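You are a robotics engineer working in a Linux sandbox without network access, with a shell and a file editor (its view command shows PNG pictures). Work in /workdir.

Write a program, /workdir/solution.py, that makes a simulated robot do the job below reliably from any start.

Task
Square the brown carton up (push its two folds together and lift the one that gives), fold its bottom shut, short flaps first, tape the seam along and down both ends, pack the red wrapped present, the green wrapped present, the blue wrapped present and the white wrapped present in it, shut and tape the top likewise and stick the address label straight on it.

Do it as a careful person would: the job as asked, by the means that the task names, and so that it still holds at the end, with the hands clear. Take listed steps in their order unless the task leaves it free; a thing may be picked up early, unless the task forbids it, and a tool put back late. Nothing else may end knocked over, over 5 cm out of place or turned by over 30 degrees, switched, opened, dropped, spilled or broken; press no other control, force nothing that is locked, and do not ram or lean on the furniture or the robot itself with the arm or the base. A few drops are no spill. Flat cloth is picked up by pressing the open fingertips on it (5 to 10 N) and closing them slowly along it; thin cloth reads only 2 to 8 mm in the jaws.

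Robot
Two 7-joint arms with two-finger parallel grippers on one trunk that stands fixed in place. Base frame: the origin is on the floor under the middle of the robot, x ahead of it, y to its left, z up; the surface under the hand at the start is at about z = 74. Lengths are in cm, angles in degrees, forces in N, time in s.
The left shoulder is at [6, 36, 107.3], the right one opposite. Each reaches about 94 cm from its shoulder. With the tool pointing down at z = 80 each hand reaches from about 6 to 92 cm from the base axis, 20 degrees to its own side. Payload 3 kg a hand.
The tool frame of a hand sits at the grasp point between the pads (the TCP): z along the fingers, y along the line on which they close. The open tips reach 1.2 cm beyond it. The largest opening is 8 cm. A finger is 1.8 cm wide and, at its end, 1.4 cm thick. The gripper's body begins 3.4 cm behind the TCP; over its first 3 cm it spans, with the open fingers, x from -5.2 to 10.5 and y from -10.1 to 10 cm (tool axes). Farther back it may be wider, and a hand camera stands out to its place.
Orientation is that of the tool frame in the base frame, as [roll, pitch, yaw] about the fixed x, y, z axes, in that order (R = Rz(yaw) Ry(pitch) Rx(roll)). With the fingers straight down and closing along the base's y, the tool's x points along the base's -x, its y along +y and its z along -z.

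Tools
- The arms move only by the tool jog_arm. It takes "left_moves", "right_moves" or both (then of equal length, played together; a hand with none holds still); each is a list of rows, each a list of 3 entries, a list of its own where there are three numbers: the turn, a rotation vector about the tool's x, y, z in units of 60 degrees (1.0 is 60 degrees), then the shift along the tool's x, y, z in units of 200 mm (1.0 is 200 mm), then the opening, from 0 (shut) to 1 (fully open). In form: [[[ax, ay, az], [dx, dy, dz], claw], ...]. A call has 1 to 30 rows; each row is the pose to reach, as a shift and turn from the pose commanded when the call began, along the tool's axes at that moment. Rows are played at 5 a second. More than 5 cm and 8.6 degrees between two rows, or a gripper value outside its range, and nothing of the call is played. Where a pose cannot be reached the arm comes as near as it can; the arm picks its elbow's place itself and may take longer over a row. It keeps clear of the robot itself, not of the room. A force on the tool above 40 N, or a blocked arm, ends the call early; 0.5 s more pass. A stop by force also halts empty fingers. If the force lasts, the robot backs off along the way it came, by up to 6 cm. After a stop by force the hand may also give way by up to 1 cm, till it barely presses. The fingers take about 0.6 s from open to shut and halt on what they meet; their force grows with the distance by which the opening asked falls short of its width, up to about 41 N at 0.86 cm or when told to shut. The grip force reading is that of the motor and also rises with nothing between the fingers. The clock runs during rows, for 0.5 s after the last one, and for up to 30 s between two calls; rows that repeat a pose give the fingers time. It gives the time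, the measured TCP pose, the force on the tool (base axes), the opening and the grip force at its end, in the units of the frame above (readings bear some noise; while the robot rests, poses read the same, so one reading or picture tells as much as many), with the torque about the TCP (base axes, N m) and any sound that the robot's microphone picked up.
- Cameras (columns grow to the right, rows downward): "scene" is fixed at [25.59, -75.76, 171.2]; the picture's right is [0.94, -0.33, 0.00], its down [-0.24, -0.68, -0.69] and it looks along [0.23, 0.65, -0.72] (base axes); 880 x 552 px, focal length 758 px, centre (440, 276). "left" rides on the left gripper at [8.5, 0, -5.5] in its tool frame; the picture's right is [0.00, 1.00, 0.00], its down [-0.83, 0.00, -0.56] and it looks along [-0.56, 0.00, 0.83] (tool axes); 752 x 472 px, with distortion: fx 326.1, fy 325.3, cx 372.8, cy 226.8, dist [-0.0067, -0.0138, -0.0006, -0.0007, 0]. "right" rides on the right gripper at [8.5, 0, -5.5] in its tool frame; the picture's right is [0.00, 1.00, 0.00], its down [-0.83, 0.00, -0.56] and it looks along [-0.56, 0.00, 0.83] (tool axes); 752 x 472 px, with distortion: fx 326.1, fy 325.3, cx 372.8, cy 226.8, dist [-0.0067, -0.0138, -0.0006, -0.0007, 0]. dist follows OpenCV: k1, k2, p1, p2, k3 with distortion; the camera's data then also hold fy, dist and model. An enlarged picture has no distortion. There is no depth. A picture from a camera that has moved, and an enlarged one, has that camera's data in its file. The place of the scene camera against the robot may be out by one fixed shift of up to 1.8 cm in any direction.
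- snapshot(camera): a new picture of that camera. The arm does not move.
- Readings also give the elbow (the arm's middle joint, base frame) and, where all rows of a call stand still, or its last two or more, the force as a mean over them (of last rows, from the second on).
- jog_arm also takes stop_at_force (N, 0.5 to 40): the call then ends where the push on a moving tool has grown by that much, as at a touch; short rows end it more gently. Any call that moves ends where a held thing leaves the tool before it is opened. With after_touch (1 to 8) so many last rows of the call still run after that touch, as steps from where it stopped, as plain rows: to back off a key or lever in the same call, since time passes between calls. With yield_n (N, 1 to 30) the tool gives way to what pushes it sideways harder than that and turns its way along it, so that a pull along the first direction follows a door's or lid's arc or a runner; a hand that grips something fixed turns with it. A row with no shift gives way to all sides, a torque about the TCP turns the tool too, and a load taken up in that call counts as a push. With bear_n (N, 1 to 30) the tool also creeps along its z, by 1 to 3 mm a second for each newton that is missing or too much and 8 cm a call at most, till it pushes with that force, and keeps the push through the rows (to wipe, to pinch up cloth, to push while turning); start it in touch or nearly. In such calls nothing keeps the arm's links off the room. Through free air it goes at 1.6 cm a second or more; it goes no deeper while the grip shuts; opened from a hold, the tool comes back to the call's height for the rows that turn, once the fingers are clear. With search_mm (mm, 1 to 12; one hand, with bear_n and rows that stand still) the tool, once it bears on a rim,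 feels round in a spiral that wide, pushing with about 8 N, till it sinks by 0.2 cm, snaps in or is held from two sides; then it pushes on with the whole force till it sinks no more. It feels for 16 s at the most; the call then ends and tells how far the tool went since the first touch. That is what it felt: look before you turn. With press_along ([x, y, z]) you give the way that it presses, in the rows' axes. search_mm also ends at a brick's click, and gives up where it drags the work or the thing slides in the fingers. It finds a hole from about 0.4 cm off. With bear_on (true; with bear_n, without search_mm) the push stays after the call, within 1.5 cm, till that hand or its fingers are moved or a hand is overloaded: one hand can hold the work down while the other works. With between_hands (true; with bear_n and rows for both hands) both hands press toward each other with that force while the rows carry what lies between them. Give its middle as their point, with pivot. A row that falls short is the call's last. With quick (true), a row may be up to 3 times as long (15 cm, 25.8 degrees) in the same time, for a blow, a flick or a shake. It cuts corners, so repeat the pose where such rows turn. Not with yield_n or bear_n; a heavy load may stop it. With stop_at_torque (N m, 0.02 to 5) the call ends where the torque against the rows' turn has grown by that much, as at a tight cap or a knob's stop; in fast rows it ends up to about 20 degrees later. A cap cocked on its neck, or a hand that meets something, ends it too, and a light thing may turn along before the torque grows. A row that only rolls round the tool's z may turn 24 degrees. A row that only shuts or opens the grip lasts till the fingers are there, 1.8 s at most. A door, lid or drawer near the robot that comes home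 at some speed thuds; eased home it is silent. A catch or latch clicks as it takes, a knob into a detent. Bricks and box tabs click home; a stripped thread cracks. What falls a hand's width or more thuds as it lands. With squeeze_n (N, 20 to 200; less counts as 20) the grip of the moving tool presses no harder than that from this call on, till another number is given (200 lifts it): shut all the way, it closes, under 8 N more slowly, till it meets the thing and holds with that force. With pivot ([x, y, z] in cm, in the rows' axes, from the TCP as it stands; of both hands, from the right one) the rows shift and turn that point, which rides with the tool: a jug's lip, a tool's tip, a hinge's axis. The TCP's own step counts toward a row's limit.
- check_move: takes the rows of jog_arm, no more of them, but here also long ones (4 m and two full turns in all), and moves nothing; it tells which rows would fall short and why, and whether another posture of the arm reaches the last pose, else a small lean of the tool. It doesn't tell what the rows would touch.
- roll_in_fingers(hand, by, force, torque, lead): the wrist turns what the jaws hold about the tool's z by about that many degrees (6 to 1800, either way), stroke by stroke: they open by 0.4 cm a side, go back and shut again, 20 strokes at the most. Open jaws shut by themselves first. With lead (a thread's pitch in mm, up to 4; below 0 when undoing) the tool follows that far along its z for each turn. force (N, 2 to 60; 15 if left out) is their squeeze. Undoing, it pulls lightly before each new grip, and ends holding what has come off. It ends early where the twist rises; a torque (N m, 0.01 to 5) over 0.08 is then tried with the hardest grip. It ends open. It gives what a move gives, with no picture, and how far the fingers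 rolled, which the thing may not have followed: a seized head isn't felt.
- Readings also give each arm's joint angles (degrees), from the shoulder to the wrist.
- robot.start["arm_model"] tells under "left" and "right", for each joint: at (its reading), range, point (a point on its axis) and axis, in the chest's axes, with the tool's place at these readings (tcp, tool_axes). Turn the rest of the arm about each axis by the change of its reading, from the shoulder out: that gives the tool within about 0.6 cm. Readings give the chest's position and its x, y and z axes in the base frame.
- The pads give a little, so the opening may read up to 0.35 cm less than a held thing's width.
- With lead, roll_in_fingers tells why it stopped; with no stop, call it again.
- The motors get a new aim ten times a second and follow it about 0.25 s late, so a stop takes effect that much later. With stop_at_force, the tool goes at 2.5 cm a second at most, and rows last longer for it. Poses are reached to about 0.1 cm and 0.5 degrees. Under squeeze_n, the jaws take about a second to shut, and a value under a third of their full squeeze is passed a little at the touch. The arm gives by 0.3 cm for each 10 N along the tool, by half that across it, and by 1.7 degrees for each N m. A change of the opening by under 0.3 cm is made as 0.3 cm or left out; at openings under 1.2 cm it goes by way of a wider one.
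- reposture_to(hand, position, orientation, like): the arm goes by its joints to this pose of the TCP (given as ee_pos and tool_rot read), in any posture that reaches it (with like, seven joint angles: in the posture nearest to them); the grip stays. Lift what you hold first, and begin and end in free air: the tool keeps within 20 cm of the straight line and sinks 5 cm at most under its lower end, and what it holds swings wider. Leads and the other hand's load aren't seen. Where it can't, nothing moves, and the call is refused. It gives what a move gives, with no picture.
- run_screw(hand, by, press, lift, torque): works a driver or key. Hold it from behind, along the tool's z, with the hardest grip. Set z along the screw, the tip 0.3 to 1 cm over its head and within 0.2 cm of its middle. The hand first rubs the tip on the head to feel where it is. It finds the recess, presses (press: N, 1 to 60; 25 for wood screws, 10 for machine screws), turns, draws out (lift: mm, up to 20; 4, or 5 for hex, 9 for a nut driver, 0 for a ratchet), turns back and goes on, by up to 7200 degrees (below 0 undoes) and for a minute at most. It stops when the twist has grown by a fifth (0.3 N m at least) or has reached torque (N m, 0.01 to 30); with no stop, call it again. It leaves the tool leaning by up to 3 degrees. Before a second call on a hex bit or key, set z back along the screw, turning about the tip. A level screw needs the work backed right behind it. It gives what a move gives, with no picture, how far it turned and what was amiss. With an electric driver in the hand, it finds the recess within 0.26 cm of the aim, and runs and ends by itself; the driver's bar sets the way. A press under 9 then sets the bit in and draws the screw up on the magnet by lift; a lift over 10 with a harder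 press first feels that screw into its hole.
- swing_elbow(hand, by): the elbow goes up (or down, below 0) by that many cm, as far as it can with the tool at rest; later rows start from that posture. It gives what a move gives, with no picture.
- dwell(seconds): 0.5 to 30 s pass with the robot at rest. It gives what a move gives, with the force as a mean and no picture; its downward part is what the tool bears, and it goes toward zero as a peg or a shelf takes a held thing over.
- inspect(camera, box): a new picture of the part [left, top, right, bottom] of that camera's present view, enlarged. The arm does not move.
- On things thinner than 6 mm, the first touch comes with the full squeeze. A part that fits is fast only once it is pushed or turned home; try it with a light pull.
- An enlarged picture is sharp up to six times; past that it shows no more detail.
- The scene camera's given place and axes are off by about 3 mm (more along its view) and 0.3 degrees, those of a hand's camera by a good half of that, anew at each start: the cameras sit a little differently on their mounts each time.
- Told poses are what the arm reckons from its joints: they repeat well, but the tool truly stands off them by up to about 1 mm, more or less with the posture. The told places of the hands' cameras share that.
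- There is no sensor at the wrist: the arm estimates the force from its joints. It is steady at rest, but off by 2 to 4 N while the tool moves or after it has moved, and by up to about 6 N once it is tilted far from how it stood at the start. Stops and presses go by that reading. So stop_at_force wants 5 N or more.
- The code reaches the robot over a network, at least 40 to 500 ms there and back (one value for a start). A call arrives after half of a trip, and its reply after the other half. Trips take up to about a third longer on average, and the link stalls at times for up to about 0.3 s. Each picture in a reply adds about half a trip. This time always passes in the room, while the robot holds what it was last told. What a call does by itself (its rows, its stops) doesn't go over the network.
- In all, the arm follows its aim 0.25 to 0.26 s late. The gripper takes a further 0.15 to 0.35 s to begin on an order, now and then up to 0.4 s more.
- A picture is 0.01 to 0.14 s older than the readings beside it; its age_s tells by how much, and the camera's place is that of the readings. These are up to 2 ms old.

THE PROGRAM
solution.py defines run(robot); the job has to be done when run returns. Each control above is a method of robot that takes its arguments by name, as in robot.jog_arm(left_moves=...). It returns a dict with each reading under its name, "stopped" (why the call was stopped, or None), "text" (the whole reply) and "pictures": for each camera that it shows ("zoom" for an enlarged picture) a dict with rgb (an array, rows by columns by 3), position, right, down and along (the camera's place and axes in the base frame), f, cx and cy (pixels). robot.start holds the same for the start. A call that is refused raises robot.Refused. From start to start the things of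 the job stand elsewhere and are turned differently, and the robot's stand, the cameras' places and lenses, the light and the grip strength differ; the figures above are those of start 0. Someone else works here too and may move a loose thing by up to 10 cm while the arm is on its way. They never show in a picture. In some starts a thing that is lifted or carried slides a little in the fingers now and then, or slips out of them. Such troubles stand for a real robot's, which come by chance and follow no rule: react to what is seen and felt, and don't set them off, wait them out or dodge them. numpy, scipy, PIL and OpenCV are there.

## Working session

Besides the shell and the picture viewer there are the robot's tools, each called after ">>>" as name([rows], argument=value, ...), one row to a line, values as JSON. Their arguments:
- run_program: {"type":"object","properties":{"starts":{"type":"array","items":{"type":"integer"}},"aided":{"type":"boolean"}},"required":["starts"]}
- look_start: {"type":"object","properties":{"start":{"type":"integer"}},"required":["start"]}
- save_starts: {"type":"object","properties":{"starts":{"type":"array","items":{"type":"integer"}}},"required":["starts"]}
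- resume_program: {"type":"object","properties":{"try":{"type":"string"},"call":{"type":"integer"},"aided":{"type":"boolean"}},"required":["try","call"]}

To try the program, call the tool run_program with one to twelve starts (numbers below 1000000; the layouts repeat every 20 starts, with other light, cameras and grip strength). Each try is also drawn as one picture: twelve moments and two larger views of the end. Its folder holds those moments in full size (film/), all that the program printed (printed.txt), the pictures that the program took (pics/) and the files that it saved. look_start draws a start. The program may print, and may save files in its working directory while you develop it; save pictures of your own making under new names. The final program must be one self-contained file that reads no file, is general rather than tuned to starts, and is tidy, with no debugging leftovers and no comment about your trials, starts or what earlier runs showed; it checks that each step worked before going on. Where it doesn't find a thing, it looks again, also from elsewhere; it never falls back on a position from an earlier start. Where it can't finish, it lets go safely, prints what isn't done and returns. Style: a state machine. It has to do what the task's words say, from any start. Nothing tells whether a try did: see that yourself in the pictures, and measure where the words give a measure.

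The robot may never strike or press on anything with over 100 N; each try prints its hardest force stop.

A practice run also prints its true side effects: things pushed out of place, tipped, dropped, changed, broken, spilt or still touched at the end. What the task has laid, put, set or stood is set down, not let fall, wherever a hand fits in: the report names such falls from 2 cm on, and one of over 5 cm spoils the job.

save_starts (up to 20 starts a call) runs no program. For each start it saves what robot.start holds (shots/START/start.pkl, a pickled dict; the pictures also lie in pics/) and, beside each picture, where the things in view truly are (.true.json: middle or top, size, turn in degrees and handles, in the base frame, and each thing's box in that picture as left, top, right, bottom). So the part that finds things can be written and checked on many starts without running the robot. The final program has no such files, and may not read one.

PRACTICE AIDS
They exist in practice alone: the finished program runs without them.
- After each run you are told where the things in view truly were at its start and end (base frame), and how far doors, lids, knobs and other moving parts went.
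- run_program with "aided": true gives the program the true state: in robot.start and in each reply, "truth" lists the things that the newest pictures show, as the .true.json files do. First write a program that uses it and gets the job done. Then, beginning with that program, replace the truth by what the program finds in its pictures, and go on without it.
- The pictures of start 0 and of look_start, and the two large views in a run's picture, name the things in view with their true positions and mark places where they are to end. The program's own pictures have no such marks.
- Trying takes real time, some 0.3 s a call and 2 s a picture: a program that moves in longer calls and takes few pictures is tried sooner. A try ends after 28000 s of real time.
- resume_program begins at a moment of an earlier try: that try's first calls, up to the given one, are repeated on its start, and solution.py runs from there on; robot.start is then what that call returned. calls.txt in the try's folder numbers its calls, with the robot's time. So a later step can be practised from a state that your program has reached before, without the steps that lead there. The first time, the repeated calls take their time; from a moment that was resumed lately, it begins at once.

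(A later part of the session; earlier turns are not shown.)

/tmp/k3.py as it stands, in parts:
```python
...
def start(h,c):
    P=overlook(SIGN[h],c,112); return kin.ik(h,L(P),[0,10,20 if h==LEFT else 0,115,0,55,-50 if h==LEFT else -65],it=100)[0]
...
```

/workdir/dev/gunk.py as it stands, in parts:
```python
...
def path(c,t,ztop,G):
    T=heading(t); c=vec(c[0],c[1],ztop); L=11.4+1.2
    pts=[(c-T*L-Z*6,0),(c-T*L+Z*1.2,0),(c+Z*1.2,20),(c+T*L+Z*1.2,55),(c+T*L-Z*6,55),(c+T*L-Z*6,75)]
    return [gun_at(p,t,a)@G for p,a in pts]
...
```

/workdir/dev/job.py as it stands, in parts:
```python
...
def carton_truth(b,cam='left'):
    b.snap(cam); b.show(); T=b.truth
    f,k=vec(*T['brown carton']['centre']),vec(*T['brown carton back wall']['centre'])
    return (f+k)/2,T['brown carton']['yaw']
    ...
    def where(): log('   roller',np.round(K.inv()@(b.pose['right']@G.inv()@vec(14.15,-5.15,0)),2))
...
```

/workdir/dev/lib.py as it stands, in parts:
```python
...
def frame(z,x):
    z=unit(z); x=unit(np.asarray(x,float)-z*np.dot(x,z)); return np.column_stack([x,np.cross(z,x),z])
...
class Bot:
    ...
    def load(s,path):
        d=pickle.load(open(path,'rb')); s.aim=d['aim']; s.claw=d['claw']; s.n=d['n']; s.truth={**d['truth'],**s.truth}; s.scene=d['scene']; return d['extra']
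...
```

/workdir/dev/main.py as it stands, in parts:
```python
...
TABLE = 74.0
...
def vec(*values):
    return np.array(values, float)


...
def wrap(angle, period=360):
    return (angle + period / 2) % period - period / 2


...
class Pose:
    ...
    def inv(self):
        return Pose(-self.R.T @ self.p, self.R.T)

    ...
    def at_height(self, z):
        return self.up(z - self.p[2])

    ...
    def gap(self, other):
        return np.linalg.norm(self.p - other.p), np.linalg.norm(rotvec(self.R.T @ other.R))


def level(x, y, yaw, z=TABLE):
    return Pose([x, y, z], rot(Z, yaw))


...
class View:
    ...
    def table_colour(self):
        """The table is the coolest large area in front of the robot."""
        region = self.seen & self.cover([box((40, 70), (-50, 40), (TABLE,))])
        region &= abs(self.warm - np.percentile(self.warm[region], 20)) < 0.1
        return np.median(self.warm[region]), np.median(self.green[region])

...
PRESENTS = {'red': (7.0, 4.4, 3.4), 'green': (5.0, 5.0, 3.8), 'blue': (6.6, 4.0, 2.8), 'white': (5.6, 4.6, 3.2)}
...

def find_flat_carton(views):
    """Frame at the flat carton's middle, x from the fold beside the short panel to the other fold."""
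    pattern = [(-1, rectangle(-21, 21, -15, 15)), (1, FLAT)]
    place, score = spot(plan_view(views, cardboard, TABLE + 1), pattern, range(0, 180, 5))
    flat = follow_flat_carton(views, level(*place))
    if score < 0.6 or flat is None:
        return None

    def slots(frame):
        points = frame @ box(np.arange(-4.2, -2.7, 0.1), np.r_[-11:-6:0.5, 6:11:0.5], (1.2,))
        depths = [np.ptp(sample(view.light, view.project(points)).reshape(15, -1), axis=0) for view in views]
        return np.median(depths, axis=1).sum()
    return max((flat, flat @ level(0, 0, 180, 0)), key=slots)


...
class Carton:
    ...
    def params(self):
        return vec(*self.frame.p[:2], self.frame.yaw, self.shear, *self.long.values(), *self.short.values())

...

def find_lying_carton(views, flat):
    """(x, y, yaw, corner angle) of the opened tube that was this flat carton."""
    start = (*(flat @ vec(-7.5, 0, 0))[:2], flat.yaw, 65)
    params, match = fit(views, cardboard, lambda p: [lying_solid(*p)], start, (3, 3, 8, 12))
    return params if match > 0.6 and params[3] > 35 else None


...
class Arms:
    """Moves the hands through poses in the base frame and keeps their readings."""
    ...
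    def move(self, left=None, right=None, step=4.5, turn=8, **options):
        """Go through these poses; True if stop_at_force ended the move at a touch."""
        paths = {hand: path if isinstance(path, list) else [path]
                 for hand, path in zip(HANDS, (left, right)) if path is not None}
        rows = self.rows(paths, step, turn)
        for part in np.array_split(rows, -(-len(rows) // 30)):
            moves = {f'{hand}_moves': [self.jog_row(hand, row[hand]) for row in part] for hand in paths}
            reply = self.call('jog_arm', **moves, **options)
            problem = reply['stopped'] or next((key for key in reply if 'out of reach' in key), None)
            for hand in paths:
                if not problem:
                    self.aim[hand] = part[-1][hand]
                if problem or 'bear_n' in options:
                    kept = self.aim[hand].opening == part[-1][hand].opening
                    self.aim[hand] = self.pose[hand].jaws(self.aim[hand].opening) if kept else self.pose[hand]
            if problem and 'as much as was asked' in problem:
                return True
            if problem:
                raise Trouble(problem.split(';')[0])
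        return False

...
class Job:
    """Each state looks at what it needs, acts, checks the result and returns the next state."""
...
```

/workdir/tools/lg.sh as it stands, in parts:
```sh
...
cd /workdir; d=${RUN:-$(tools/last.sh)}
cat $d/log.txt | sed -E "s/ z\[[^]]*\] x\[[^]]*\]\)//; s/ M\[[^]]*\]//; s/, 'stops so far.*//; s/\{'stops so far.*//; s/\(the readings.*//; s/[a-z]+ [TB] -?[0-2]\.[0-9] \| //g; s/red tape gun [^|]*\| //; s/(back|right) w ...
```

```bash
        self.done.add(f'fold the {self.end}')
        return self.take_gun

    def take_gun(self):
        arms, scene = self.arms, self.scene
        for rise, back in ((16, 0), (16, 0), (34, 6), (16, 0), (34, -6), (16, 0)):
            arms.travel(self.clear_height() + 2, right=scene.gun @ GUN_GRIP.moved((-back, 0, rise)).jaws(8))
            gun = find_gun([arms.look(RIGHT)])
            settled = gun is not None and rise < 20 and gun.gap(scene.gun)[0] < 2
            scene.gun = gun or scene.gun
            if settled:
                break
        expect(settled, 'the tape gun was not found')
        grip = scene.gun @ GUN_GRIP.jaws(6)
        arms.move(right=grip.up(5), step=2.5)
        expect(not arms.move(right=grip, step=0.5, stop_at_force=10), 'the hand met the tape gun too early')
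        expect(1.8 < arms.grip(RIGHT, 0, squeeze_n=200) < 2.6, 'the tape gun was missed')
        self.gun_home, scene.gun = scene.gun, None
        arms.move(right=grip.jaws(0).at_height(self.clear_height() + 12), step=2.5)
        return self.tape

    def tape(self):
        """Up the far wall, along the seam and down the near wall; tilting the gun back then cuts the tape."""
        arms, frame = self.arms, self.carton.frame

        def gun(x, rise, tilt):
            return frame @ gun_on_lid(x, rise, tilt) @ GUN_GRIP.jaws(0)
        arms.sounds.clear()
        start = gun(14.5, 8, 0)
        arms.move(right=[Pose([*arms.aim[RIGHT].p[:2], start.p[2]], start.R, 0),
                         start.moved(frame.R @ vec(-4, -14, 0)), start], step=3.5)
        arms.move(right=gun(14, -5, 0), step=2)
        arms.move(right=gun(11.9, -5, 0), step=0.3)
        corner = [gun(11.3 + 0.65 * cos(angle), 0.75 * sin(angle), 0) for angle in sweep(0, 90, 15)]
        arms.move(right=[gun(11.9, -0.3, 0), *corner, gun(2, 0.75, 0)], step=0.55)
        expect('rip' in arms.sounds, 'the tape did not take hold')
        arms.move(left=arms.aim[LEFT].up(6), step=1)
        arms.move(left=[frame @ sweep_left_flap(90, 7, 14), frame @ hold_beside_tape(10).moved(frame.R.T @ frame.R @ (8 * Y))])
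        arms.move(right=[gun(x, 0.75, tilt) for x, tilt in ((-2, 10), (-6, 20), (-9, 30), (-11.4, 40))], step=0.7)
        arms.move(left=frame @ [hold_beside_tape(6), hold_beside_tape(1)])
        arms.move(left=frame @ hold_beside_tape(-0.5), step=0.3)
        corner = [gun(-11.4 - 0.8 * sin(angle), 0.8 * cos(angle), 40 + angle * 12 / 90) for angle in sweep(0, 90, 15)]
        arms.move(right=[*corner, gun(-11.9, -1, 52), gun(-11.9, -5, 52)], step=0.5)
        for tilt in range(46, 20, -4):
            arms.move(right=gun(-11.9, -5, tilt), turn=3)
            if 'snap' in arms.sounds:
                break
        arms.move(right=[gun(-15, -5, tilt), gun(-15, 8, tilt)], step=1.5)
        arms.move(right=gun(-12, 8, 30).moved(frame.R @ (-18 * Y)), left=frame @ hold_beside_tape(10), step=2.5)
        return self.check_taped

    def put_gun_back(self):
        arms, home = self.arms, self.gun_home @ GUN_GRIP.jaws(0)
        arms.move(right=home.at_height(max(arms.aim[RIGHT].p[2], self.clear_height() + 8)), step=3.5)
        arms.move(right=home.up(3), step=2.5)
        arms.move(right=home.up(-0.5), step=0.4, stop_at_force=9)
        arms.grip(RIGHT, 6)
        self.scene.gun, self.gun_home = self.gun_home, None

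    def check_taped(self):
        self.put_gun_back()
        frame = self.carton.frame
        self.measure(*(Carton(frame, 2, long, (90, 90)) for long in ((90, 90), (45, 45))))
        expect(min(self.carton.long.values()) > 75, 'the tape does not hold the flaps')
        self.done.add(f'tape the {self.end}')
        return self.turn_over if self.end == 'bottom' else self.take_label

    def turn_over(self):
        """Squeeze the long walls between both hands' fingertips and roll the carton end over end."""
        arms, axis = self.arms, self.carton.frame.at_height(0)

        def squeeze(*stations, **options):
            return arms.move_both(axis, squeeze_wall, stations, **options)
        arms.travel(self.clear_height(), **{hand: axis @ squeeze_wall(sign, FLIP_GRIP_Z + 14, 0, 4)
                                            for hand, sign in SIGN.items()})
        squeeze((FLIP_GRIP_Z + 5, 0, 1.5), step=2.5)
        expect(not squeeze((FLIP_GRIP_Z, 0, 1.5), step=0.5, stop_at_force=10), 'a hand met something beside the carton')
        squeeze((FLIP_GRIP_Z, 0, -0.8), step=0.4)
        squeeze((FLIP_Z, 0, -0.8), step=1.5)
        squeeze(*((FLIP_Z, turn, -0.8) for turn in sweep(0, 180, 6)))
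        squeeze((FLIP_END_Z + 1.5, 180, -0.8), step=1.2)
        squeeze((FLIP_END_Z - 0.1, 180, -0.8), step=0.3)
        squeeze((FLIP_END_Z, 180, 1.5), step=0.5)
        squeeze((FLIP_END_Z + 6, 180, 2), (FLIP_END_Z + 22, 180, 6), (FLIP_END_Z + 22, 90, 6))
        self.measure(Carton(axis.at_height(ON_BOTTOM), -2), self.carton)
        expect(self.carton.frame.p[2] < ON_FLAPS - 1, 'the carton was not turned over')
        self.end = 'top'
        return self.open_long_flaps

    def open_long_flaps(self):
        """Bend the long flaps far out, so that they stay clear of the hand's camera."""
        arms, frame = self.arms, self.carton.frame
        arms.travel(self.clear_height(), **{hand: frame @ at_long(sign, 2, 11, 15) for hand, sign in SIGN.items()})
        arms.move_both(frame, at_long, [(2, 5.5, 15)], step=2)
        arms.move_both(frame, push_long_out, [0, *sweep(0, -125, 6)])
        arms.move_both(frame, push_long_out, [-100, -75, -50], step=1.5)
        self.measure(*(Carton(frame, self.carton.shear, long) for long in ((-64, -64), (0, 0))))
        expect(max(self.carton.long.values()) < -45, 'the long flaps did not stay open')
        return self.pack

    def grasp_for(self, name):
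        """The grasp of a present that has the most room, with the wrist in the middle of its range."""
        size, present, (lean, offset, _, _) = PRESENTS[name], self.scene.presents[name], STOWAGE[name]
        others = copy(self.scene)
        others.presents = {key: frame for key, frame in self.scene.presents.items() if key != name}
        grasps = [present @ level(0, 0, turn, 0) @ Pose([-offset, 0, size[2] - 0.6], leaning(0, lean), size[1] + 1.6)
                  for turn in range(0, 360, 90 if size[0] == size[1] else 180)]
        return min(grasps, key=lambda grasp: np.sum(np.maximum(1 - others.clearances(cloud(hand_at(grasp))), 0) ** 2)
                   + (wrap(bearing(-grasp.R[:, 0]) + 55) / 130) ** 8 + abs(wrap(bearing(-grasp.R[:, 0]) + 55)) / 1000)

    def reach_for(self, name):
        """Hover over the present until it is seen right below; the grasp for it."""
        arms, scene = self.arms, self.scene
        overviews = iter(range(len(SURVEYS)))
        for _ in range(7):
            before = scene.presents[name]
            if before:
                arms.travel(self.clear_height() + 3, left=self.grasp_for(name).up(13).jaws(8))
                views = [arms.look(LEFT)]
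            else:
                views = self.overview(next(overviews, 0))
            found = [find_present(view, name, scene.board, self.taken()) for view in views]
            scene.presents[name] = next(filter(None, found), None)
            if before and scene.presents[name] and before.gap(scene.presents[name])[0] < 3:
                return self.grasp_for(name)
        raise Trouble(f'the {name} present was not found')

    def pack(self):
        arms, floor = self.arms, self.carton.frame.at_height(TABLE)
        name = next(name for name in PRESENTS if f'pack the {name} present' not in self.done)
        size, (lean, offset, across, foot) = PRESENTS[name], STOWAGE[name]
        arms.travel(self.clear_height(), right=overlook(-1, floor.p - 20 * Y, TABLE + 36))
        grasp = self.reach_for(name)
        arms.move(left=grasp.up(3), step=2.5)
        expect(not arms.move(left=grasp, step=0.5, stop_at_force=10), f'the hand met the {name} present too early')
        expect(abs(arms.grip(LEFT, 0, squeeze_n=20) - size[1]) < 0.5, f'the {name} present was missed')
        stowed = floor @ Pose([0, across + offset, foot + size[2] - 0.6], leaning(-90, lean), 0)
        arms.move(left=grasp.jaws(0).up(3), step=1.5)
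        arms.travel(TABLE + 25, left=stowed.at_height(TABLE + 25))
        arms.move(left=stowed.at_height(TABLE + 16), step=2.5)
        arms.move(left=stowed, step=0.5, stop_at_force=12)
        expect(abs(arms.pose[LEFT].opening - size[1]) < 0.5, f'the {name} present slipped out')
        arms.grip(LEFT, size[1] + 1.2)
        if name == 'red':
            arms.move(left=[floor @ Pose([0, y, z], leaning(-90, lean), opening) for y, z, lean, opening in (
                (0.3, 6, 15, size[1] + 1.2), (3.8, 6, 24, 2), (3.8, 4.2, 24, 2), (0.8, 4.2, 16, 2), (1.5, 5, 17, 2))],
                step=0.7)
        arms.move(left=arms.aim[LEFT].at_height(TABLE + 25), step=2.5)
        self.scene.presents[name] = None
        self.done.add(f'pack the {name} present')
        self.measure(self.carton)
        return self.pack if name != list(PRESENTS)[-1] else self.raise_long_flaps

    def raise_long_flaps(self):
        """Bring the long flaps back to just outside upright, where the short ones pass between them."""
        arms, overbend = self.arms, 19
        for _ in range(5):
            frame, angles = self.carton.frame, self.carton.long.values()
            if -15 < min(angles) and max(angles) < 0:
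                self.place = self.scene.place_for_taping(ON_BOTTOM, frame.p)
                return self.fold_short_flaps
            if min(angles) <= -15:
                first = min(angles) - 10
                outside = against_flap(first - 5, 8.5, 30, 0.9, 1)
                arms.travel(self.clear_height(), **{hand: frame @ at_long(sign, outside[0] - 1, 14, 15)
                                                    for hand, sign in SIGN.items()})
                arms.move_both(frame, at_long, [(*outside, 30)], step=2.5)
                arms.move_both(frame, push_long_in, [first, *sweep(first, overbend, 7)])
                arms.move_both(frame, at_long, [(-7, 7, 35)], step=1.5)
                overbend += 6
            else:
                arms.travel(self.clear_height(), **{hand: frame @ at_long(sign, 2.8, 12, 15)
                                                    for hand, sign in SIGN.items()})
                arms.move_both(frame, at_long, [(2.8, 6, 12)], step=2)
                arms.move_both(frame, push_long_out, [-10], step=0.5)
                arms.move_both(frame, at_long, [(2.8, 6, 12)])
            self.measure(Carton(frame, self.carton.shear, (-5, -5)), self.carton)
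        raise Trouble('the long flaps do not stay upright')

    def take_label(self):
        arms, scene = self.arms, self.scene
        arms.travel(self.clear_height(), right=overlook(-1, self.carton.frame.p - 20 * Y, TABLE + 36))
        for rise in (17, 17, 30, 17):
            arms.travel(self.clear_height(), left=scene.label @ Pose([-4, 0, rise], down(-60), 8))
            label = find_label([arms.look(LEFT)])
            settled = label is not None and rise < 20 and label.gap(scene.label)[0] < 2
            scene.label = scene.feeder = label or scene.label
            if settled:
                break
        expect(settled, 'the label was not found')
        arms.move(left=label @ at_label(0, 10, 50, 4.5))
        arms.move(left=label @ [at_label(0.5, 3, 50, 4.5), at_label(0.7, 0.4, 50, 4.5), at_label(1.2, 0.4, 50, 4.5)],
                  step=1)
        arms.grip(LEFT, 0, squeeze_n=200)
        arms.move(left=label @ [at_label(1.5, 2.5, 45, 0), at_label(2.5, 6, 40, 0), at_label(3, 12, 40, 0)], step=0.6)
        return self.stick_label

    def stick_label(self):
        """Stand the hanging label on its far end on the left flap, tip it down flat, let go and press it on."""
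        arms, frame = self.arms, self.carton.frame
        arms.move(left=frame @ lay_label(57).up(8), step=2.5)
        arms.move(left=frame @ lay_label(57).up(1), step=1.5)
        arms.move(left=[frame @ lay_label(angle) for angle in (57, *sweep(57, 0))], step=0.6)
        arms.grip(LEFT, 1.2)
        arms.move(left=frame @ lay_label(0, 1.2, 3), step=0.3)
        arms.move(left=frame @ lay_label(0, 1.2, 8), step=1)
        laid = frame @ level(-0.5, 3.6, 0, LID)
        arms.travel(self.clear_height(), left=laid @ Pose([0, -3, 14], down(-90), 8))
        label = find_label_on_lid(arms.look(LEFT), laid)
        expect(label, 'the label is not on the carton')
        for x in (4, 0, -4):
            press = label @ tool([x, 0, 0], down(0), 3)
            arms.move(left=press.up(2), step=2.5)
            arms.move(left=press.up(-0.8), step=0.3, stop_at_force=10)
            arms.move(left=press.up(2), step=1)
        expect(abs(wrap(label.yaw - frame.yaw, 180)) < 10, 'the label is crooked')
        self.done.add('stick the label on')
        return None

    # ---- setbacks

    def count_setback(self, name, reason):
        self.setbacks[name] += 1
        print(f'{name}: {reason}')
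        if self.setbacks[name] > 2:
            raise GiveUp

    def let_go(self):
        """Put down what is held and take the hands clear."""
        if self.gun_home:
            self.put_gun_back()
        self.arms.move(**{hand: self.arms.aim[hand].at_height(max(self.arms.aim[hand].p[2], self.clear_height()))
                          for hand in HANDS}, step=2)

    def run(self, state):
        try:
            while state:
                try:
                    state = state()
                except Trouble as trouble:
                    self.count_setback(state.__name__, trouble)
                    raise GiveUp
        except GiveUp:
            pass
        self.let_go()
        left_over = [step for step in STEPS if step not in self.done]
        print('Not done: ' + ', '.join(left_over) if left_over else 'All done.')


class GiveUp(Exception):
    """A step has failed too often."""


def run(robot):
    job = Job(robot)
    job.run(job.survey)
E
python3 - <<'E'
s=open('/workdir/src/p1_geom.py').read()
s=s.replace("import cv2\n","from collections import Counter\nfrom copy import copy\n\nimport cv2\n",1)
open('/workdir/src/p1_geom.py','w').write(s)
s=open('/workdir/src/p4_carton.py').read()
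a=s.index("    def shows"); b=s.index("def flap_solid")
s=s[:a]+'''    def placed(self, frame):
        return Carton(frame, self.shear, self.long.values(), self.short.values())


def best_carton(views, guesses):
    """Of these guesses, each fitted to the pictures, the one that explains them best, and its match."""
    results = []
    for guess in guesses:
        def model(params):
            return Carton.of(params, guess.frame.p[2]).solids()
        placed, _ = fit(views, cardboard, model, guess.params(), (3, 3, 8, 0, 0, 0, 0, 0))
        params, match = fit(views, cardboard, model, placed, (0.5, 0.5, 2, 4, 6, 6, 6, 6))
        area = sum(cardboard(view)[view.cover(model(params)) & view.seen].sum() for view in views)
        results.append((area, Carton.of(params, guess.frame.p[2]), match))
    return max(results, key=lambda result: result[0])[1:]


'''+s[b:]
open('/workdir/src/p4_carton.py','w').write(s)
s=open('/workdir/src/p8_job.py').read()
s=s.replace(".moved(frame.R.T @ frame.R @ (8 * Y))",".moved(8 * Y)")
open('/workdir/src/p8_job.py','w').write(s)
E
tools/build.sh; python3 -c "
import sys; sys.path.insert(0,'dev'); import main; print('ok')"; python3 -m pyflakes dev/main.py 2>&1 | head; head -c 600 runs/037_start10/calls.txt; python3 -c "
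import json;print(json.load(open('/workdir/shots/10/pics/000_scene.true.json'))['things'][:3])"
```

```text
ok
python3.13: No module named pyflakes
1 3.2 s jog_arm
2 4.9 s jog_arm
3 5.9 s jog_arm
4 9.1 s jog_arm
5 10.3 s jog_arm
6 11.9 s jog_arm
7 12.1 s inspect
8 12.3 s inspect
9 12.5 s snapshot
10 14.3 s jog_arm
11 14.4 s snapshot
12 16.1 s jog_arm
13 16.3 s snapshot
14 18.0 s jog_arm
15 18.1 s snapshot
16 19.9 s jog_arm
17 20.0 s snapshot
18 22.8 s jog_arm
19 22.9 s inspect
20 25.6 s jog_arm
21 25.7 s inspect
22 27.7 s jog_arm
23 27.8 s snapshot
24 29.8 s jog_arm
25 29.9 s snapshot
26 31.8 s jog_arm
27 31.9 s snapshot
28 34.0 s jog_arm
29 34.1 s snapshot
30 36.1 s jog_arm
31 36.2 s snapshot
32 38.1 s jog_arm
33 38.3 s snapshot
34 40.2 [{'name': 'brown carton', 'centre': [61.5, -6.0, 74.2], 'size': [22.0, 10.1, 0.4], 'yaw': -90.0, 'tilt': 0, 'foot_top_z': [74.0, 74.3]}, {'name': 'wrapped present', 'centre': [60.8, 24.4, 76.5], 'size': [7.0, 4.4, 3.4], 'yaw': -83.0, 'tilt': 0, 'foot_top_z': [74.8, 78.2], 'box': [369, 143, 416, 193]}, {'name': 'brown carton inside', 'top': [57.0, -6.0, 81.8], 'size': [20.8, 13.8], 'yaw': -90.0}]
```

```bash
cd /workdir; cat > dev/probe.py <<'E'
"""Instrumentation around dev/main.py: log.txt (calls), brief.txt (states, estimates vs truth), look_N.pkl, state_N.pkl."""
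import sys, glob, pickle, shutil, time, traceback, os, numpy as np
import main as M
from main import *
class S: n=0; t=0; truth={}; now={}; elbow=0; looks=[]; minm=(99,'')
LOG=open('log.txt','a'); BR=open('brief.txt','a')
def log(*a): print(*a,file=LOG,flush=True)
def brief(*a): print(*a,file=BR,flush=True); log('==',*a)
r1=lambda v,d=1: str(np.round(np.asarray(v,float),d).tolist()).replace(' ','')
ri=lambda v: str(np.round(np.asarray(v,float)).astype(int).tolist()).replace(' ','')
RANGE=np.array([[-164,164],[-99,99],[-164,164],[6,174],[-164,164],[-33,179],[-209,119]])
def key(t): return t['name']+(str(t['size'][0]) if t['name']=='wrapped present' else '')
call0=Arms.call
def call(self,name,**k):
    S.n+=1; f=sys._getframe(1); where=[]
    while f:
        if isinstance(f.f_locals.get('self'),Job) and f.f_code.co_name!='run': where.append('%s:%d'%(f.f_code.co_name,f.f_lineno))
        f=f.f_back
    try: r=call0(self,name,**k)
    except Trouble as e: brief(f'#{S.n} REFUSED',where[:2],str(e)[:200]); raise
    S.t=r.get('t',S.t)
    if r.get('truth'): S.now={key(t):t for t in r['truth']}; S.truth.update(S.now)
    if name in('snapshot','inspect'): log(f'#{S.n} {name} {k.get("camera")}',' '.join(where[:2])); return r
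    hands=[h for h in HANDS if h+'_moves' in k or k.get('hand')==h]
    extra=[str(r['stopped'])[:130]] if r.get('stopped') else []
    extra+=[k_+':'+str(v)[:120] for k_,v in r.items() if 'out of reach' in k_ or k_=='heard' and v]
    o=[f'#{S.n} t{S.t:.0f}',name[:3] if name!='jog_arm' else '',' '.join(where[:2])]
    for h in hands:
        o.append(f'| {h[0]}{r1(self.pose[h].p)} F{ri(self.force[h])} o{self.pose[h].opening} q{ri(self.joints[h])}')
        m=np.minimum(self.joints[h]-RANGE[:,0],RANGE[:,1]-self.joints[h])
        if m.min()<S.minm[0]: S.minm=(round(m.min()),f'{h[0]}J{m.argmin()+1}#{S.n}')
    S.elbow=max(S.elbow,r['left_elbow'][1]); log(*o,*extra)
    odd=[e for e in extra if 'as much as was asked' not in e and not set(e[6:].replace(',',' ').split())<={'rip','snap'}]
    big=[h[0]+ri(self.force[h]) for h in HANDS if np.linalg.norm(self.force[h])>19]
    if odd or big: brief(f'#{S.n}',where[:2],*odd,*big)
    return r
Arms.call=call
look0=Arms.look
def look(self,hand,hidden=()):
    v=look0(self,hand,hidden); v.n=S.n
    pickle.dump(dict(hand=hand,pose=self.pose,hidden=list(hidden),colour=self.table_colour[hand],truth=S.now,position=v.position),open(f'look_{S.n}.pkl','wb'))
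    return v
Arms.look=look
def true_carton(T,like):
    try:
        f=vec(*T['brown carton']['centre']); yaw=T['brown carton']['yaw']; th=T['brown carton left wall']['now']
        b=vec(*T['brown carton back wall']['centre']); c=(f+b)/2
    except KeyError: return None
    return c,wrap(yaw-like,180)+like,th
def flaps(T):
    return ' '.join('%s%s%.0f'%(w[0],e[0].upper(),T[k]['now']) for e in('bottom','top') for w in('front','back','left','right') for k in[f'brown carton {w} {e} flap'] if k in T and 'now' in T[k] and not 88<T[k]['now']<92)
best0=M.best_carton
def best(views,guesses):
    t0=time.time(); c,m=best0(views,guesses); p=c.params(); T=S.truth; tc=true_carton(T,p[2])
    o=[f' #{S.n} carton',r1(p[:3]),'z%.0f'%c.frame.p[2],'sh%.0f'%p[3],'L'+ri(p[4:6]),'S'+ri(p[6:]),'m%.2f'%m]
    if tc: o+=['| err',r1(c.frame.R.T@(c.frame.p-tc[0]-4.7*Z)),'%.1f'%(p[2]-tc[1]),'th%.0f'%tc[2],flaps(T)]
    brief(*o); pickle.dump(dict(looks=[v.n for v in views],guesses=guesses,got=c,truth=dict(T)),open(f'fit_{S.n}.pkl','wb')); return c,m
M.best_carton=best
def spy(name,truth):
    f0=getattr(M,name)
    def f(*a,**k):
        r=f0(*a,**k)
        try: e=truth(r,*a)
        except Exception as x: e=''
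        if e is not None: brief(f' #{S.n}',name,a[1] if name=='find_present' else '','NONE' if r is None else (r1([*r.p[:2],r.yaw]) if isinstance(r,Pose) else r1(r)),e)
        return r
    setattr(M,name,f)
def off(r,k,turn=0,per=360,d=(0,0,0),quiet=True):
    t=S.truth[k]; c=level(*t['centre'][:2],t['yaw'])@vec(*d)
    if r is None: return 'true'+r1(t['centre'])+str(t['yaw'])+' tilt'+str(t.get('tilt'))
    e=[r.p[0]-c[0],r.p[1]-c[1],wrap(r.yaw-t['yaw']-turn,per)]
    return None if quiet and max(map(abs,e[:2]))<0.5 and abs(e[2])<2.5 else 'err'+r1(e)+' z%.1f'%t['centre'][2]
spy('find_flat_carton',lambda r,*a: off(r,'brown carton',d=(7.5,0,0),quiet=False))
spy('find_lying_carton',lambda r,*a: r1(S.truth['brown carton']['centre'])+str(S.truth['brown carton']['yaw'])+' th%.0f'%S.truth['brown carton left wall']['now'])
spy('find_gun',lambda r,*a: off(r,'red tape gun'))
spy('find_label',lambda r,*a: off(r,'address label',90))
spy('find_label_on_lid',lambda r,*a: off(r,'address label',90,180,quiet=False)+' tilt%d'%S.truth['address label']['tilt'])
spy('find_present',lambda r,v,n,*a: off(r,'wrapped present%.1f'%PRESENTS[n][0],0,90 if n=='green' else 180))
def stowed(job):
    K=job.carton.frame.at_height(TABLE); o=[]
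    for n,s in PRESENTS.items():
        t=S.truth.get('wrapped present%.1f'%s[0])
        if t and f'pack the {n} present' in job.done: o.append(n[0]+r1(K.inv()@vec(*t['centre']))+'t%d'%t['tilt'])
    return ' '.join(o)
STATES='survey slide_carton square stand_up fold_short_flaps fold_long_flaps check_folded take_gun tape check_taped turn_over open_long_flaps pack raise_long_flaps take_label stick_label'.split()
class Stop(BaseException): pass
def run(robot,stop=None,states=STATES,first=None):
    shutil.copy(M.__file__,'main_used.py'); job=Job(robot); state='survey'; t0=time.time()
    S.t=robot.start['t']
    if S.t>0.5:
        for f in sorted(glob.glob('/workdir/runs/*/state_*_*.pkl'),key=os.path.getmtime,reverse=True):
            if f.endswith('_%.1f.pkl'%S.t):
                d=pickle.load(open(f,'rb'))
                if all(d['arms']['pose'][h].gap(job.arms.pose[h])[0]<0.3 for h in HANDS): break
        else: raise SystemExit('no saved state')
        job.__dict__.update(d['job']); job.arms.__dict__.update(d['arms']); S.n=d['n']; S.truth=d['truth']; state=first or d['state']
    def wrap_state(name):
        f0=getattr(Job,name)
        def f(self):
            pickle.dump(dict(job={k:v for k,v in self.__dict__.items() if k!='arms'},arms={k:v for k,v in self.arms.__dict__.items() if k!='robot'},n=S.n,truth=S.truth,state=name),open('state_%d_%.1f.pkl'%(S.n,S.t),'wb'))
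            brief(f'>{name} #{S.n} t{S.t:.0f}',stowed(self) if name in('raise_long_flaps','take_label') else '')
            if stop and stop(name,self): raise Stop
            try: return f0(self)
            except Trouble as e: brief(f'TROUBLE #{S.n}',name,str(e)[:150]); raise
        f.__name__=name; setattr(Job,name,f)
    for name in states: wrap_state(name)
    try: job.run(getattr(job,state))
    except Stop: pass
    except Exception: brief(traceback.format_exc()[-900:]); raise
    finally: brief(f'END #{S.n} t{S.t:.0f} real{time.time()-t0:.0f} elbow{S.elbow:.0f}/{job.scene.left_end or 0:.0f} margin{S.minm} done{len(job.done)}')
E
cat > solution.py <<'E'
import sys; sys.path.insert(0,'/workdir/dev')
import probe
def run(robot):
    probe.run(robot)
E
```

```text
(no output)
```

>>> run_program(starts=[10,0,17], aided=true)

```text
start 10: the program crashed; ended at 127 s after 61 calls; force stops 0; side effects: parcel back bottom is still touched; picture: runs/044_start10/film.png
truly, at the start (base frame, cm): brown carton middle [61.5, -6.0, 74.2], turned -90.0 degrees; wrapped present middle [60.8, 24.4, 76.5], turned -83.0 degrees; brown carton inside top [57.0, -6.0, 81.8], turned -90.0 degrees; wrapped present middle [61.4, 14.4, 76.7], turned -90.0 degrees; wrapped present middle [52.4, 23.8, 76.2], turned -88.0 degrees; wrapped present middle [53.0, 13.8, 76.4], turned -81.0 degrees; address label middle [75.4, 19.5, 81.5], turned -90.0 degrees; brown carton back bottom flap middle [52.6, -21.0, 75.1], turned to 0.0 degrees (shut 90.0, open 0.0); brown carton front bottom flap middle [52.6, -6.0, 74.2], turned to 0.0 degrees (shut 90.0, open 0.0); brown carton right bottom flap middle [53.0, -24.5, 74.4], turned to -0.0 degrees (shut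 90.0, open 0.0); brown carton left bottom flap middle [53.0, -2.5, 74.8], turned to 0.0 degrees (shut 90.0, open 0.0); brown carton back wall middle [61.5, -21.0, 75.1], turned to 178.0 degrees (shut 90.0, open 0.0); present board middle [56.9, 19.1, 74.4], turned -86.0 degrees; brown carton right wall middle [61.5, -24.5, 74.4], turned to 2.0 degrees (shut 90.0, open 0.0); brown carton left wall middle [61.5, -2.5, 74.8], turned to 2.0 degrees (shut 90.0, open 0.0); brown carton back top flap middle [70.4, -21.0, 75.1], turned to 0.0 degrees (shut 90.0, open 0.0)
truly, at the end (base frame, cm): brown carton middle [52.7, -3.8, 86.6], turned -160.0 degrees; brown carton inside top [55.3, -11.0, 91.1], turned -160.0 degrees; wrapped present middle [61.4, 14.4, 76.7], turned -90.0 degrees; wrapped present middle [52.4, 23.8, 76.2], turned -88.0 degrees; wrapped present middle [53.0, 13.9, 76.4], turned -81.0 degrees; address label middle [75.4, 19.5, 81.5], turned -90.0 degrees; brown carton front bottom flap middle [52.6, -3.7, 95.5], turned to -0.8 degrees (shut 90.0, open 0.0); brown carton back bottom flap middle [56.9, -17.3, 95.4], turned to 17.5 degrees (shut 90.0, open 0.0); brown carton right bottom flap middle [48.1, -13.8, 91.5], turned to 87.9 degrees (shut 90.0, open 0.0); brown carton left bottom flap middle [62.0, -8.4, 92.4], turned to 73.2 degrees (shut 90.0, open 0.0); brown carton back wall middle [57.3, -18.4, 86.6], turned to 92.6 degrees (shut 90.0, open 0.0); brown carton right wall middle [44.5, -14.9, 86.6], turned to 87.4 degrees (shut 90.0, open 0.0); brown carton left wall middle [65.5, -7.3, 86.6], turned to 87.4 degrees (shut 90.0, open 0.0); brown carton front top flap middle [52.7, -3.9, 77.8], turned to 2.2 degrees (shut 90.0, open 0.0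); brown carton right top flap middle [44.5, -14.9, 78.2], turned to 1.0 degrees (shut 90.0, open 0.0); brown carton back top flap middle [57.3, -18.4, 77.8], turned to -0.2 degrees (shut 90.0, open 0.0)
truly, parts that move: brown carton back bottom flap turns from 90 (shut) to 0 (open) degrees: 0 at the start, -16.8 to 32.3 on the way, 17.5 at the end; brown carton front bottom flap turns from 90 (shut) to 0 (open) degrees: 0 at the start, -0.8 to 0.3 on the way, -0.8 at the end; brown carton right bottom flap turns from 90 (shut) to 0 (open) degrees: -0 at the start, -0 to 112.7 on the way, 87.9 at the end; brown carton left bottom flap turns from 90 (shut) to 0 (open) degrees: 0 at the start, 0 to 110 on the way, 73.2 at the end; brown carton back wall turns from 90 (shut) to 0 (open) degrees: 178 at the start, 55.4 to 178 on the way, 92.6 at the end; brown carton right wall turns from 90 (shut) to 0 (open) degrees: 2 at the start, 2 to 124.6 on the way, 87.4 at the end; brown carton left wall turns from 90 (shut) to 0 (open) degrees: 2 at the start, 2 to 124.6 on the way, 87.4 at the end; brown carton back top flap turns from 90 (shut) to 0 (open) degrees: 0 at the start, -0.2 to 0.6 on the way, -0.2 at the end
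fold_long_flaps: left hand out of reach, approached as far as the arm can
Traceback (most recent call last):
  File "solution.py", line 4, in run
    probe.run(robot)
    ~~~~~~~~~^^^^^^^
  File "/workdir/dev/probe.py", line 107, in run
    try: job.run(getattr(job,state))
         ~~~~~~~^^^^^^^^^^^^^^^^^^^^
  File "/workdir/dev/main.py", line 1385, in run
    self.let_go()
    ~~~~~~~~~~~^^
  File "/workdir/dev/main.py", line 1372, in let_go
    self.arms.move(**{hand: self.arms.aim[hand].at_height(max(self.arms.aim[hand].p[2], self.clear_height()))
    ~~~~~~~~~~~~~~^^^^^^^^^^^^^^^^^^^^^^^^^^^^^^^^^^^^^^^^^^^^^^^^^^^^^^^^^^^^^^^^^^^^^^^^^^^^^^^^^^^^^^^^^^^
  File "/workdir/dev/main.py", line 865, in move
    raise Trouble(problem.split(';')[0])
main.Trouble: left hand out of reach, approached as far as the arm can

start 0: the program ran to its end; ended at 174 s after 84 calls; force stops 0; side effects: none; picture: runs/044_start0/film.png
truly, at the start (base frame, cm): wrapped present middle [56.3, 33.1, 76.5], turned -129.0 degrees; brown carton inside top [61.7, 1.0, 81.8], turned -173.0 degrees; wrapped present middle [49.6, 25.7, 76.7], turned -136.0 degrees; wrapped present middle [50.0, 38.7, 76.2], turned -134.0 degrees; wrapped present middle [43.3, 31.3, 76.4], turned -127.0 degrees; address label middle [70.4, 24.5, 81.5], turned -90.0 degrees; brown carton back wall middle [47.4, -5.3, 75.1], turned to 178.0 degrees (shut 90.0, open 0.0); brown carton right wall middle [43.9, -5.8, 74.4], turned to 2.0 degrees (shut 90.0, open 0.0); brown carton back bottom flap middle [46.3, 3.5, 75.1], turned to 0.0 degrees (shut 90.0, open 0.0); brown carton right bottom flap middle [42.8, 2.7, 74.4], turned to -0.0 degrees (shut 90.0, open 0.0); present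 board middle [49.8, 32.2, 74.4], turned -132.0 degrees; brown carton back top flap middle [48.6, -14.1, 75.1], turned to 0.0 degrees (shut 90.0, open 0.0); brown carton right top flap middle [45.0, -14.2, 74.4], turned to -0.0 degrees (shut 90.0, open 0.0); brown carton front bottom flap middle [61.1, 5.4, 74.2], turned to 0.0 degrees (shut 90.0, open 0.0); label feeder middle [73.0, 24.5, 77.7], turned -90.0 degrees; brown carton left wall middle [65.8, -2.9, 74.8], turned to 2.0 degrees (shut 90.0, open 0.0)
truly, at the end (base frame, cm): brown carton middle [52.2, 1.7, 86.6], turned -156.0 degrees; wrapped present middle [56.3, 33.1, 76.5], turned -129.0 degrees; brown carton inside top [55.3, -5.3, 91.1], turned -156.0 degrees; wrapped present middle [49.6, 25.7, 76.7], turned -136.0 degrees; wrapped present middle [50.0, 38.7, 76.2], turned -134.0 degrees; wrapped present middle [43.3, 31.3, 76.4], turned -127.0 degrees; address label middle [70.4, 24.5, 81.5], turned -90.0 degrees; brown carton back bottom flap middle [56.6, -10.0, 94.3], turned to 47.1 degrees (shut 90.0, open 0.0); brown carton front bottom flap middle [52.2, 1.7, 95.5], turned to -0.0 degrees (shut 90.0, open 0.0); brown carton left bottom flap middle [61.7, -2.3, 91.7], turned to 84.4 degrees (shut 90.0, open 0.0); brown carton right bottom flap middle [48.3, -8.5, 91.4], turned to 88.6 degrees (shut 90.0, open 0.0); brown carton left wall middle [65.2, -1.0, 86.6], turned to 87.4 degrees (shut 90.0, open 0.0); brown carton right wall middle [44.7, -9.9, 86.6], turned to 87.4 degrees (shut 90.0, open 0.0); brown carton back wall middle [57.7, -12.6, 86.6], turned to 92.6 degrees (shut 90.0, open 0.0); brown carton right top flap middle [44.8, -9.9, 78.2], turned to 1.1 degrees (shut 90.0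, open 0.0); brown carton back top flap middle [57.7, -12.6, 77.8], turned to -0.5 degrees (shut 90.0, open 0.0)
truly, parts that move: brown carton back wall turns from 90 (shut) to 0 (open) degrees: 178 at the start, 55.7 to 178 on the way, 92.6 at the end; brown carton right wall turns from 90 (shut) to 0 (open) degrees: 2 at the start, 2 to 124.3 on the way, 87.4 at the end; brown carton back bottom flap turns from 90 (shut) to 0 (open) degrees: 0 at the start, -16.4 to 90.3 on the way, 47.1 at the end; brown carton right bottom flap turns from 90 (shut) to 0 (open) degrees: -0 at the start, -0 to 114.4 on the way, 88.6 at the end; brown carton back top flap turns from 90 (shut) to 0 (open) degrees: 0 at the start, -0.5 to 1 on the way, -0.5 at the end; brown carton right top flap turns from 90 (shut) to 0 (open) degrees: -0 at the start, -0 to 1.2 on the way, 1.1 at the end; brown carton front bottom flap turns from 90 (shut) to 0 (open) degrees: 0 at the start, -0.4 to 0.9 on the way, -0 at the end; brown carton left wall turns from 90 (shut) to 0 (open) degrees: 2 at the start, 2 to 124.3 on the way, 87.4 at the end
fold_long_flaps: left hand out of reach, approached as far as the arm can
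Not done: fold the bottom, tape the bottom, pack the red present, pack the green present, pack the blue present, pack the white present, fold the top, tape the top, stick the label on

start 17: the program ran to its end; ended at 126 s after 60 calls; force stops 0; side effects: none; picture: runs/044_start17/film.png
truly, at the start (base frame, cm): brown carton middle [45.2, -5.4, 74.2], turned -79.0 degrees; wrapped present middle [30.7, 26.0, 76.5], turned 63.0 degrees; brown carton inside top [40.8, -6.2, 81.8], turned -79.0 degrees; wrapped present middle [35.6, 34.7, 76.7], turned 56.0 degrees; wrapped present middle [38.0, 21.9, 76.2], turned 58.0 degrees; wrapped present middle [42.9, 30.6, 76.4], turned 65.0 degrees; address label middle [59.6, 28.8, 81.5], turned -80.0 degrees; present board middle [36.8, 28.3, 74.4], turned 60.0 degrees; label feeder middle [62.1, 29.2, 77.7], turned -80.0 degrees; brown carton left bottom flap middle [36.2, -3.5, 74.8], turned to 0.0 degrees (shut 90.0, open 0.0); brown carton left wall middle [44.5, -1.9, 74.8], turned to 2.0 degrees (shut 90.0, open 0.0); brown carton front bottom flap middle [36.5, -7.1, 74.2], turned to 0.0 degrees (shut 90.0, open 0.0); brown carton left top flap middle [52.9, -0.3, 74.8], turned to 0.0 degrees (shut 90.0, open 0.0); brown carton back bottom flap middle [39.3, -21.8, 75.1], turned to 0.0 degrees (shut 90.0, open 0.0); brown carton back wall middle [48.1, -20.1, 75.1], turned to 178.0 degrees (shut 90.0, open 0.0); brown carton front top flap middle [53.9, -3.7, 74.2], turned to 0.0 degrees (shut 90.0, open 0.0)
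truly, at the end (base frame, cm): brown carton middle [49.3, -3.1, 86.6], turned -158.0 degrees; wrapped present middle [30.7, 26.0, 76.5], turned 63.0 degrees; brown carton inside top [52.2, -10.3, 91.1], turned -158.0 degrees; wrapped present middle [35.6, 34.7, 76.7], turned 56.0 degrees; wrapped present middle [38.0, 21.9, 76.2], turned 58.0 degrees; wrapped present middle [42.9, 30.6, 76.4], turned 65.0 degrees; address label middle [59.6, 28.8, 81.5], turned -80.0 degrees; brown carton front bottom flap middle [49.3, -3.1, 95.5], turned to -0.4 degrees (shut 90.0, open 0.0); brown carton back bottom flap middle [54.1, -16.9, 95.5], turned to 11.7 degrees (shut 90.0, open 0.0); brown carton left bottom flap middle [59.0, -7.4, 92.9], turned to 65.3 degrees (shut 90.0, open 0.0); brown carton right bottom flap middle [45.1, -13.3, 91.5], turned to 87.7 degrees (shut 90.0, open 0.0); brown carton back wall middle [54.4, -17.6, 86.6], turned to 92.6 degrees (shut 90.0, open 0.0); brown carton left wall middle [62.3, -6.2, 86.6], turned to 87.4 degrees (shut 90.0, open 0.0); brown carton right wall middle [41.5, -14.5, 86.6], turned to 87.4 degrees (shut 90.0, open 0.0); brown carton front top flap middle [49.4, -3.3, 77.8], turned to 2.0 degrees (shut 90.0, open 0.0); brown carton back top flap middle [54.4, -17.6, 77.8], turned to 0.3 degrees (shut 90.0, open 0.0)
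truly, parts that move: brown carton left bottom flap turns from 90 (shut) to 0 (open) degrees: 0 at the start, 0 to 113.5 on the way, 65.3 at the end; brown carton left wall turns from 90 (shut) to 0 (open) degrees: 2 at the start, 2 to 124.3 on the way, 87.4 at the end; brown carton front bottom flap turns from 90 (shut) to 0 (open) degrees: 0 at the start, -0.4 to 0 on the way, -0.4 at the end; brown carton left top flap turns from 90 (shut) to 0 (open) degrees: 0 at the start, -0.2 to 0.1 on the way, -0.2 at the end; brown carton back bottom flap turns from 90 (shut) to 0 (open) degrees: 0 at the start, -11.8 to 30.7 on the way, 11.7 at the end; brown carton back wall turns from 90 (shut) to 0 (open) degrees: 178 at the start, 55.7 to 178 on the way, 92.6 at the end; brown carton front top flap turns from 90 (shut) to 0 (open) degrees: 0 at the start, 0 to 3.4 on the way, 2 at the end; brown carton right wall turns from 90 (shut) to 0 (open) degrees: 2 at the start, 2 to 124.3 on the way, 87.4 at the end
fold_long_flaps: left hand out of reach, approached as far as the arm can
Not done: fold the bottom, tape the bottom, pack the red present, pack the green present, pack the blue present, pack the white present, fold the top, tape the top, stick the label on
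```

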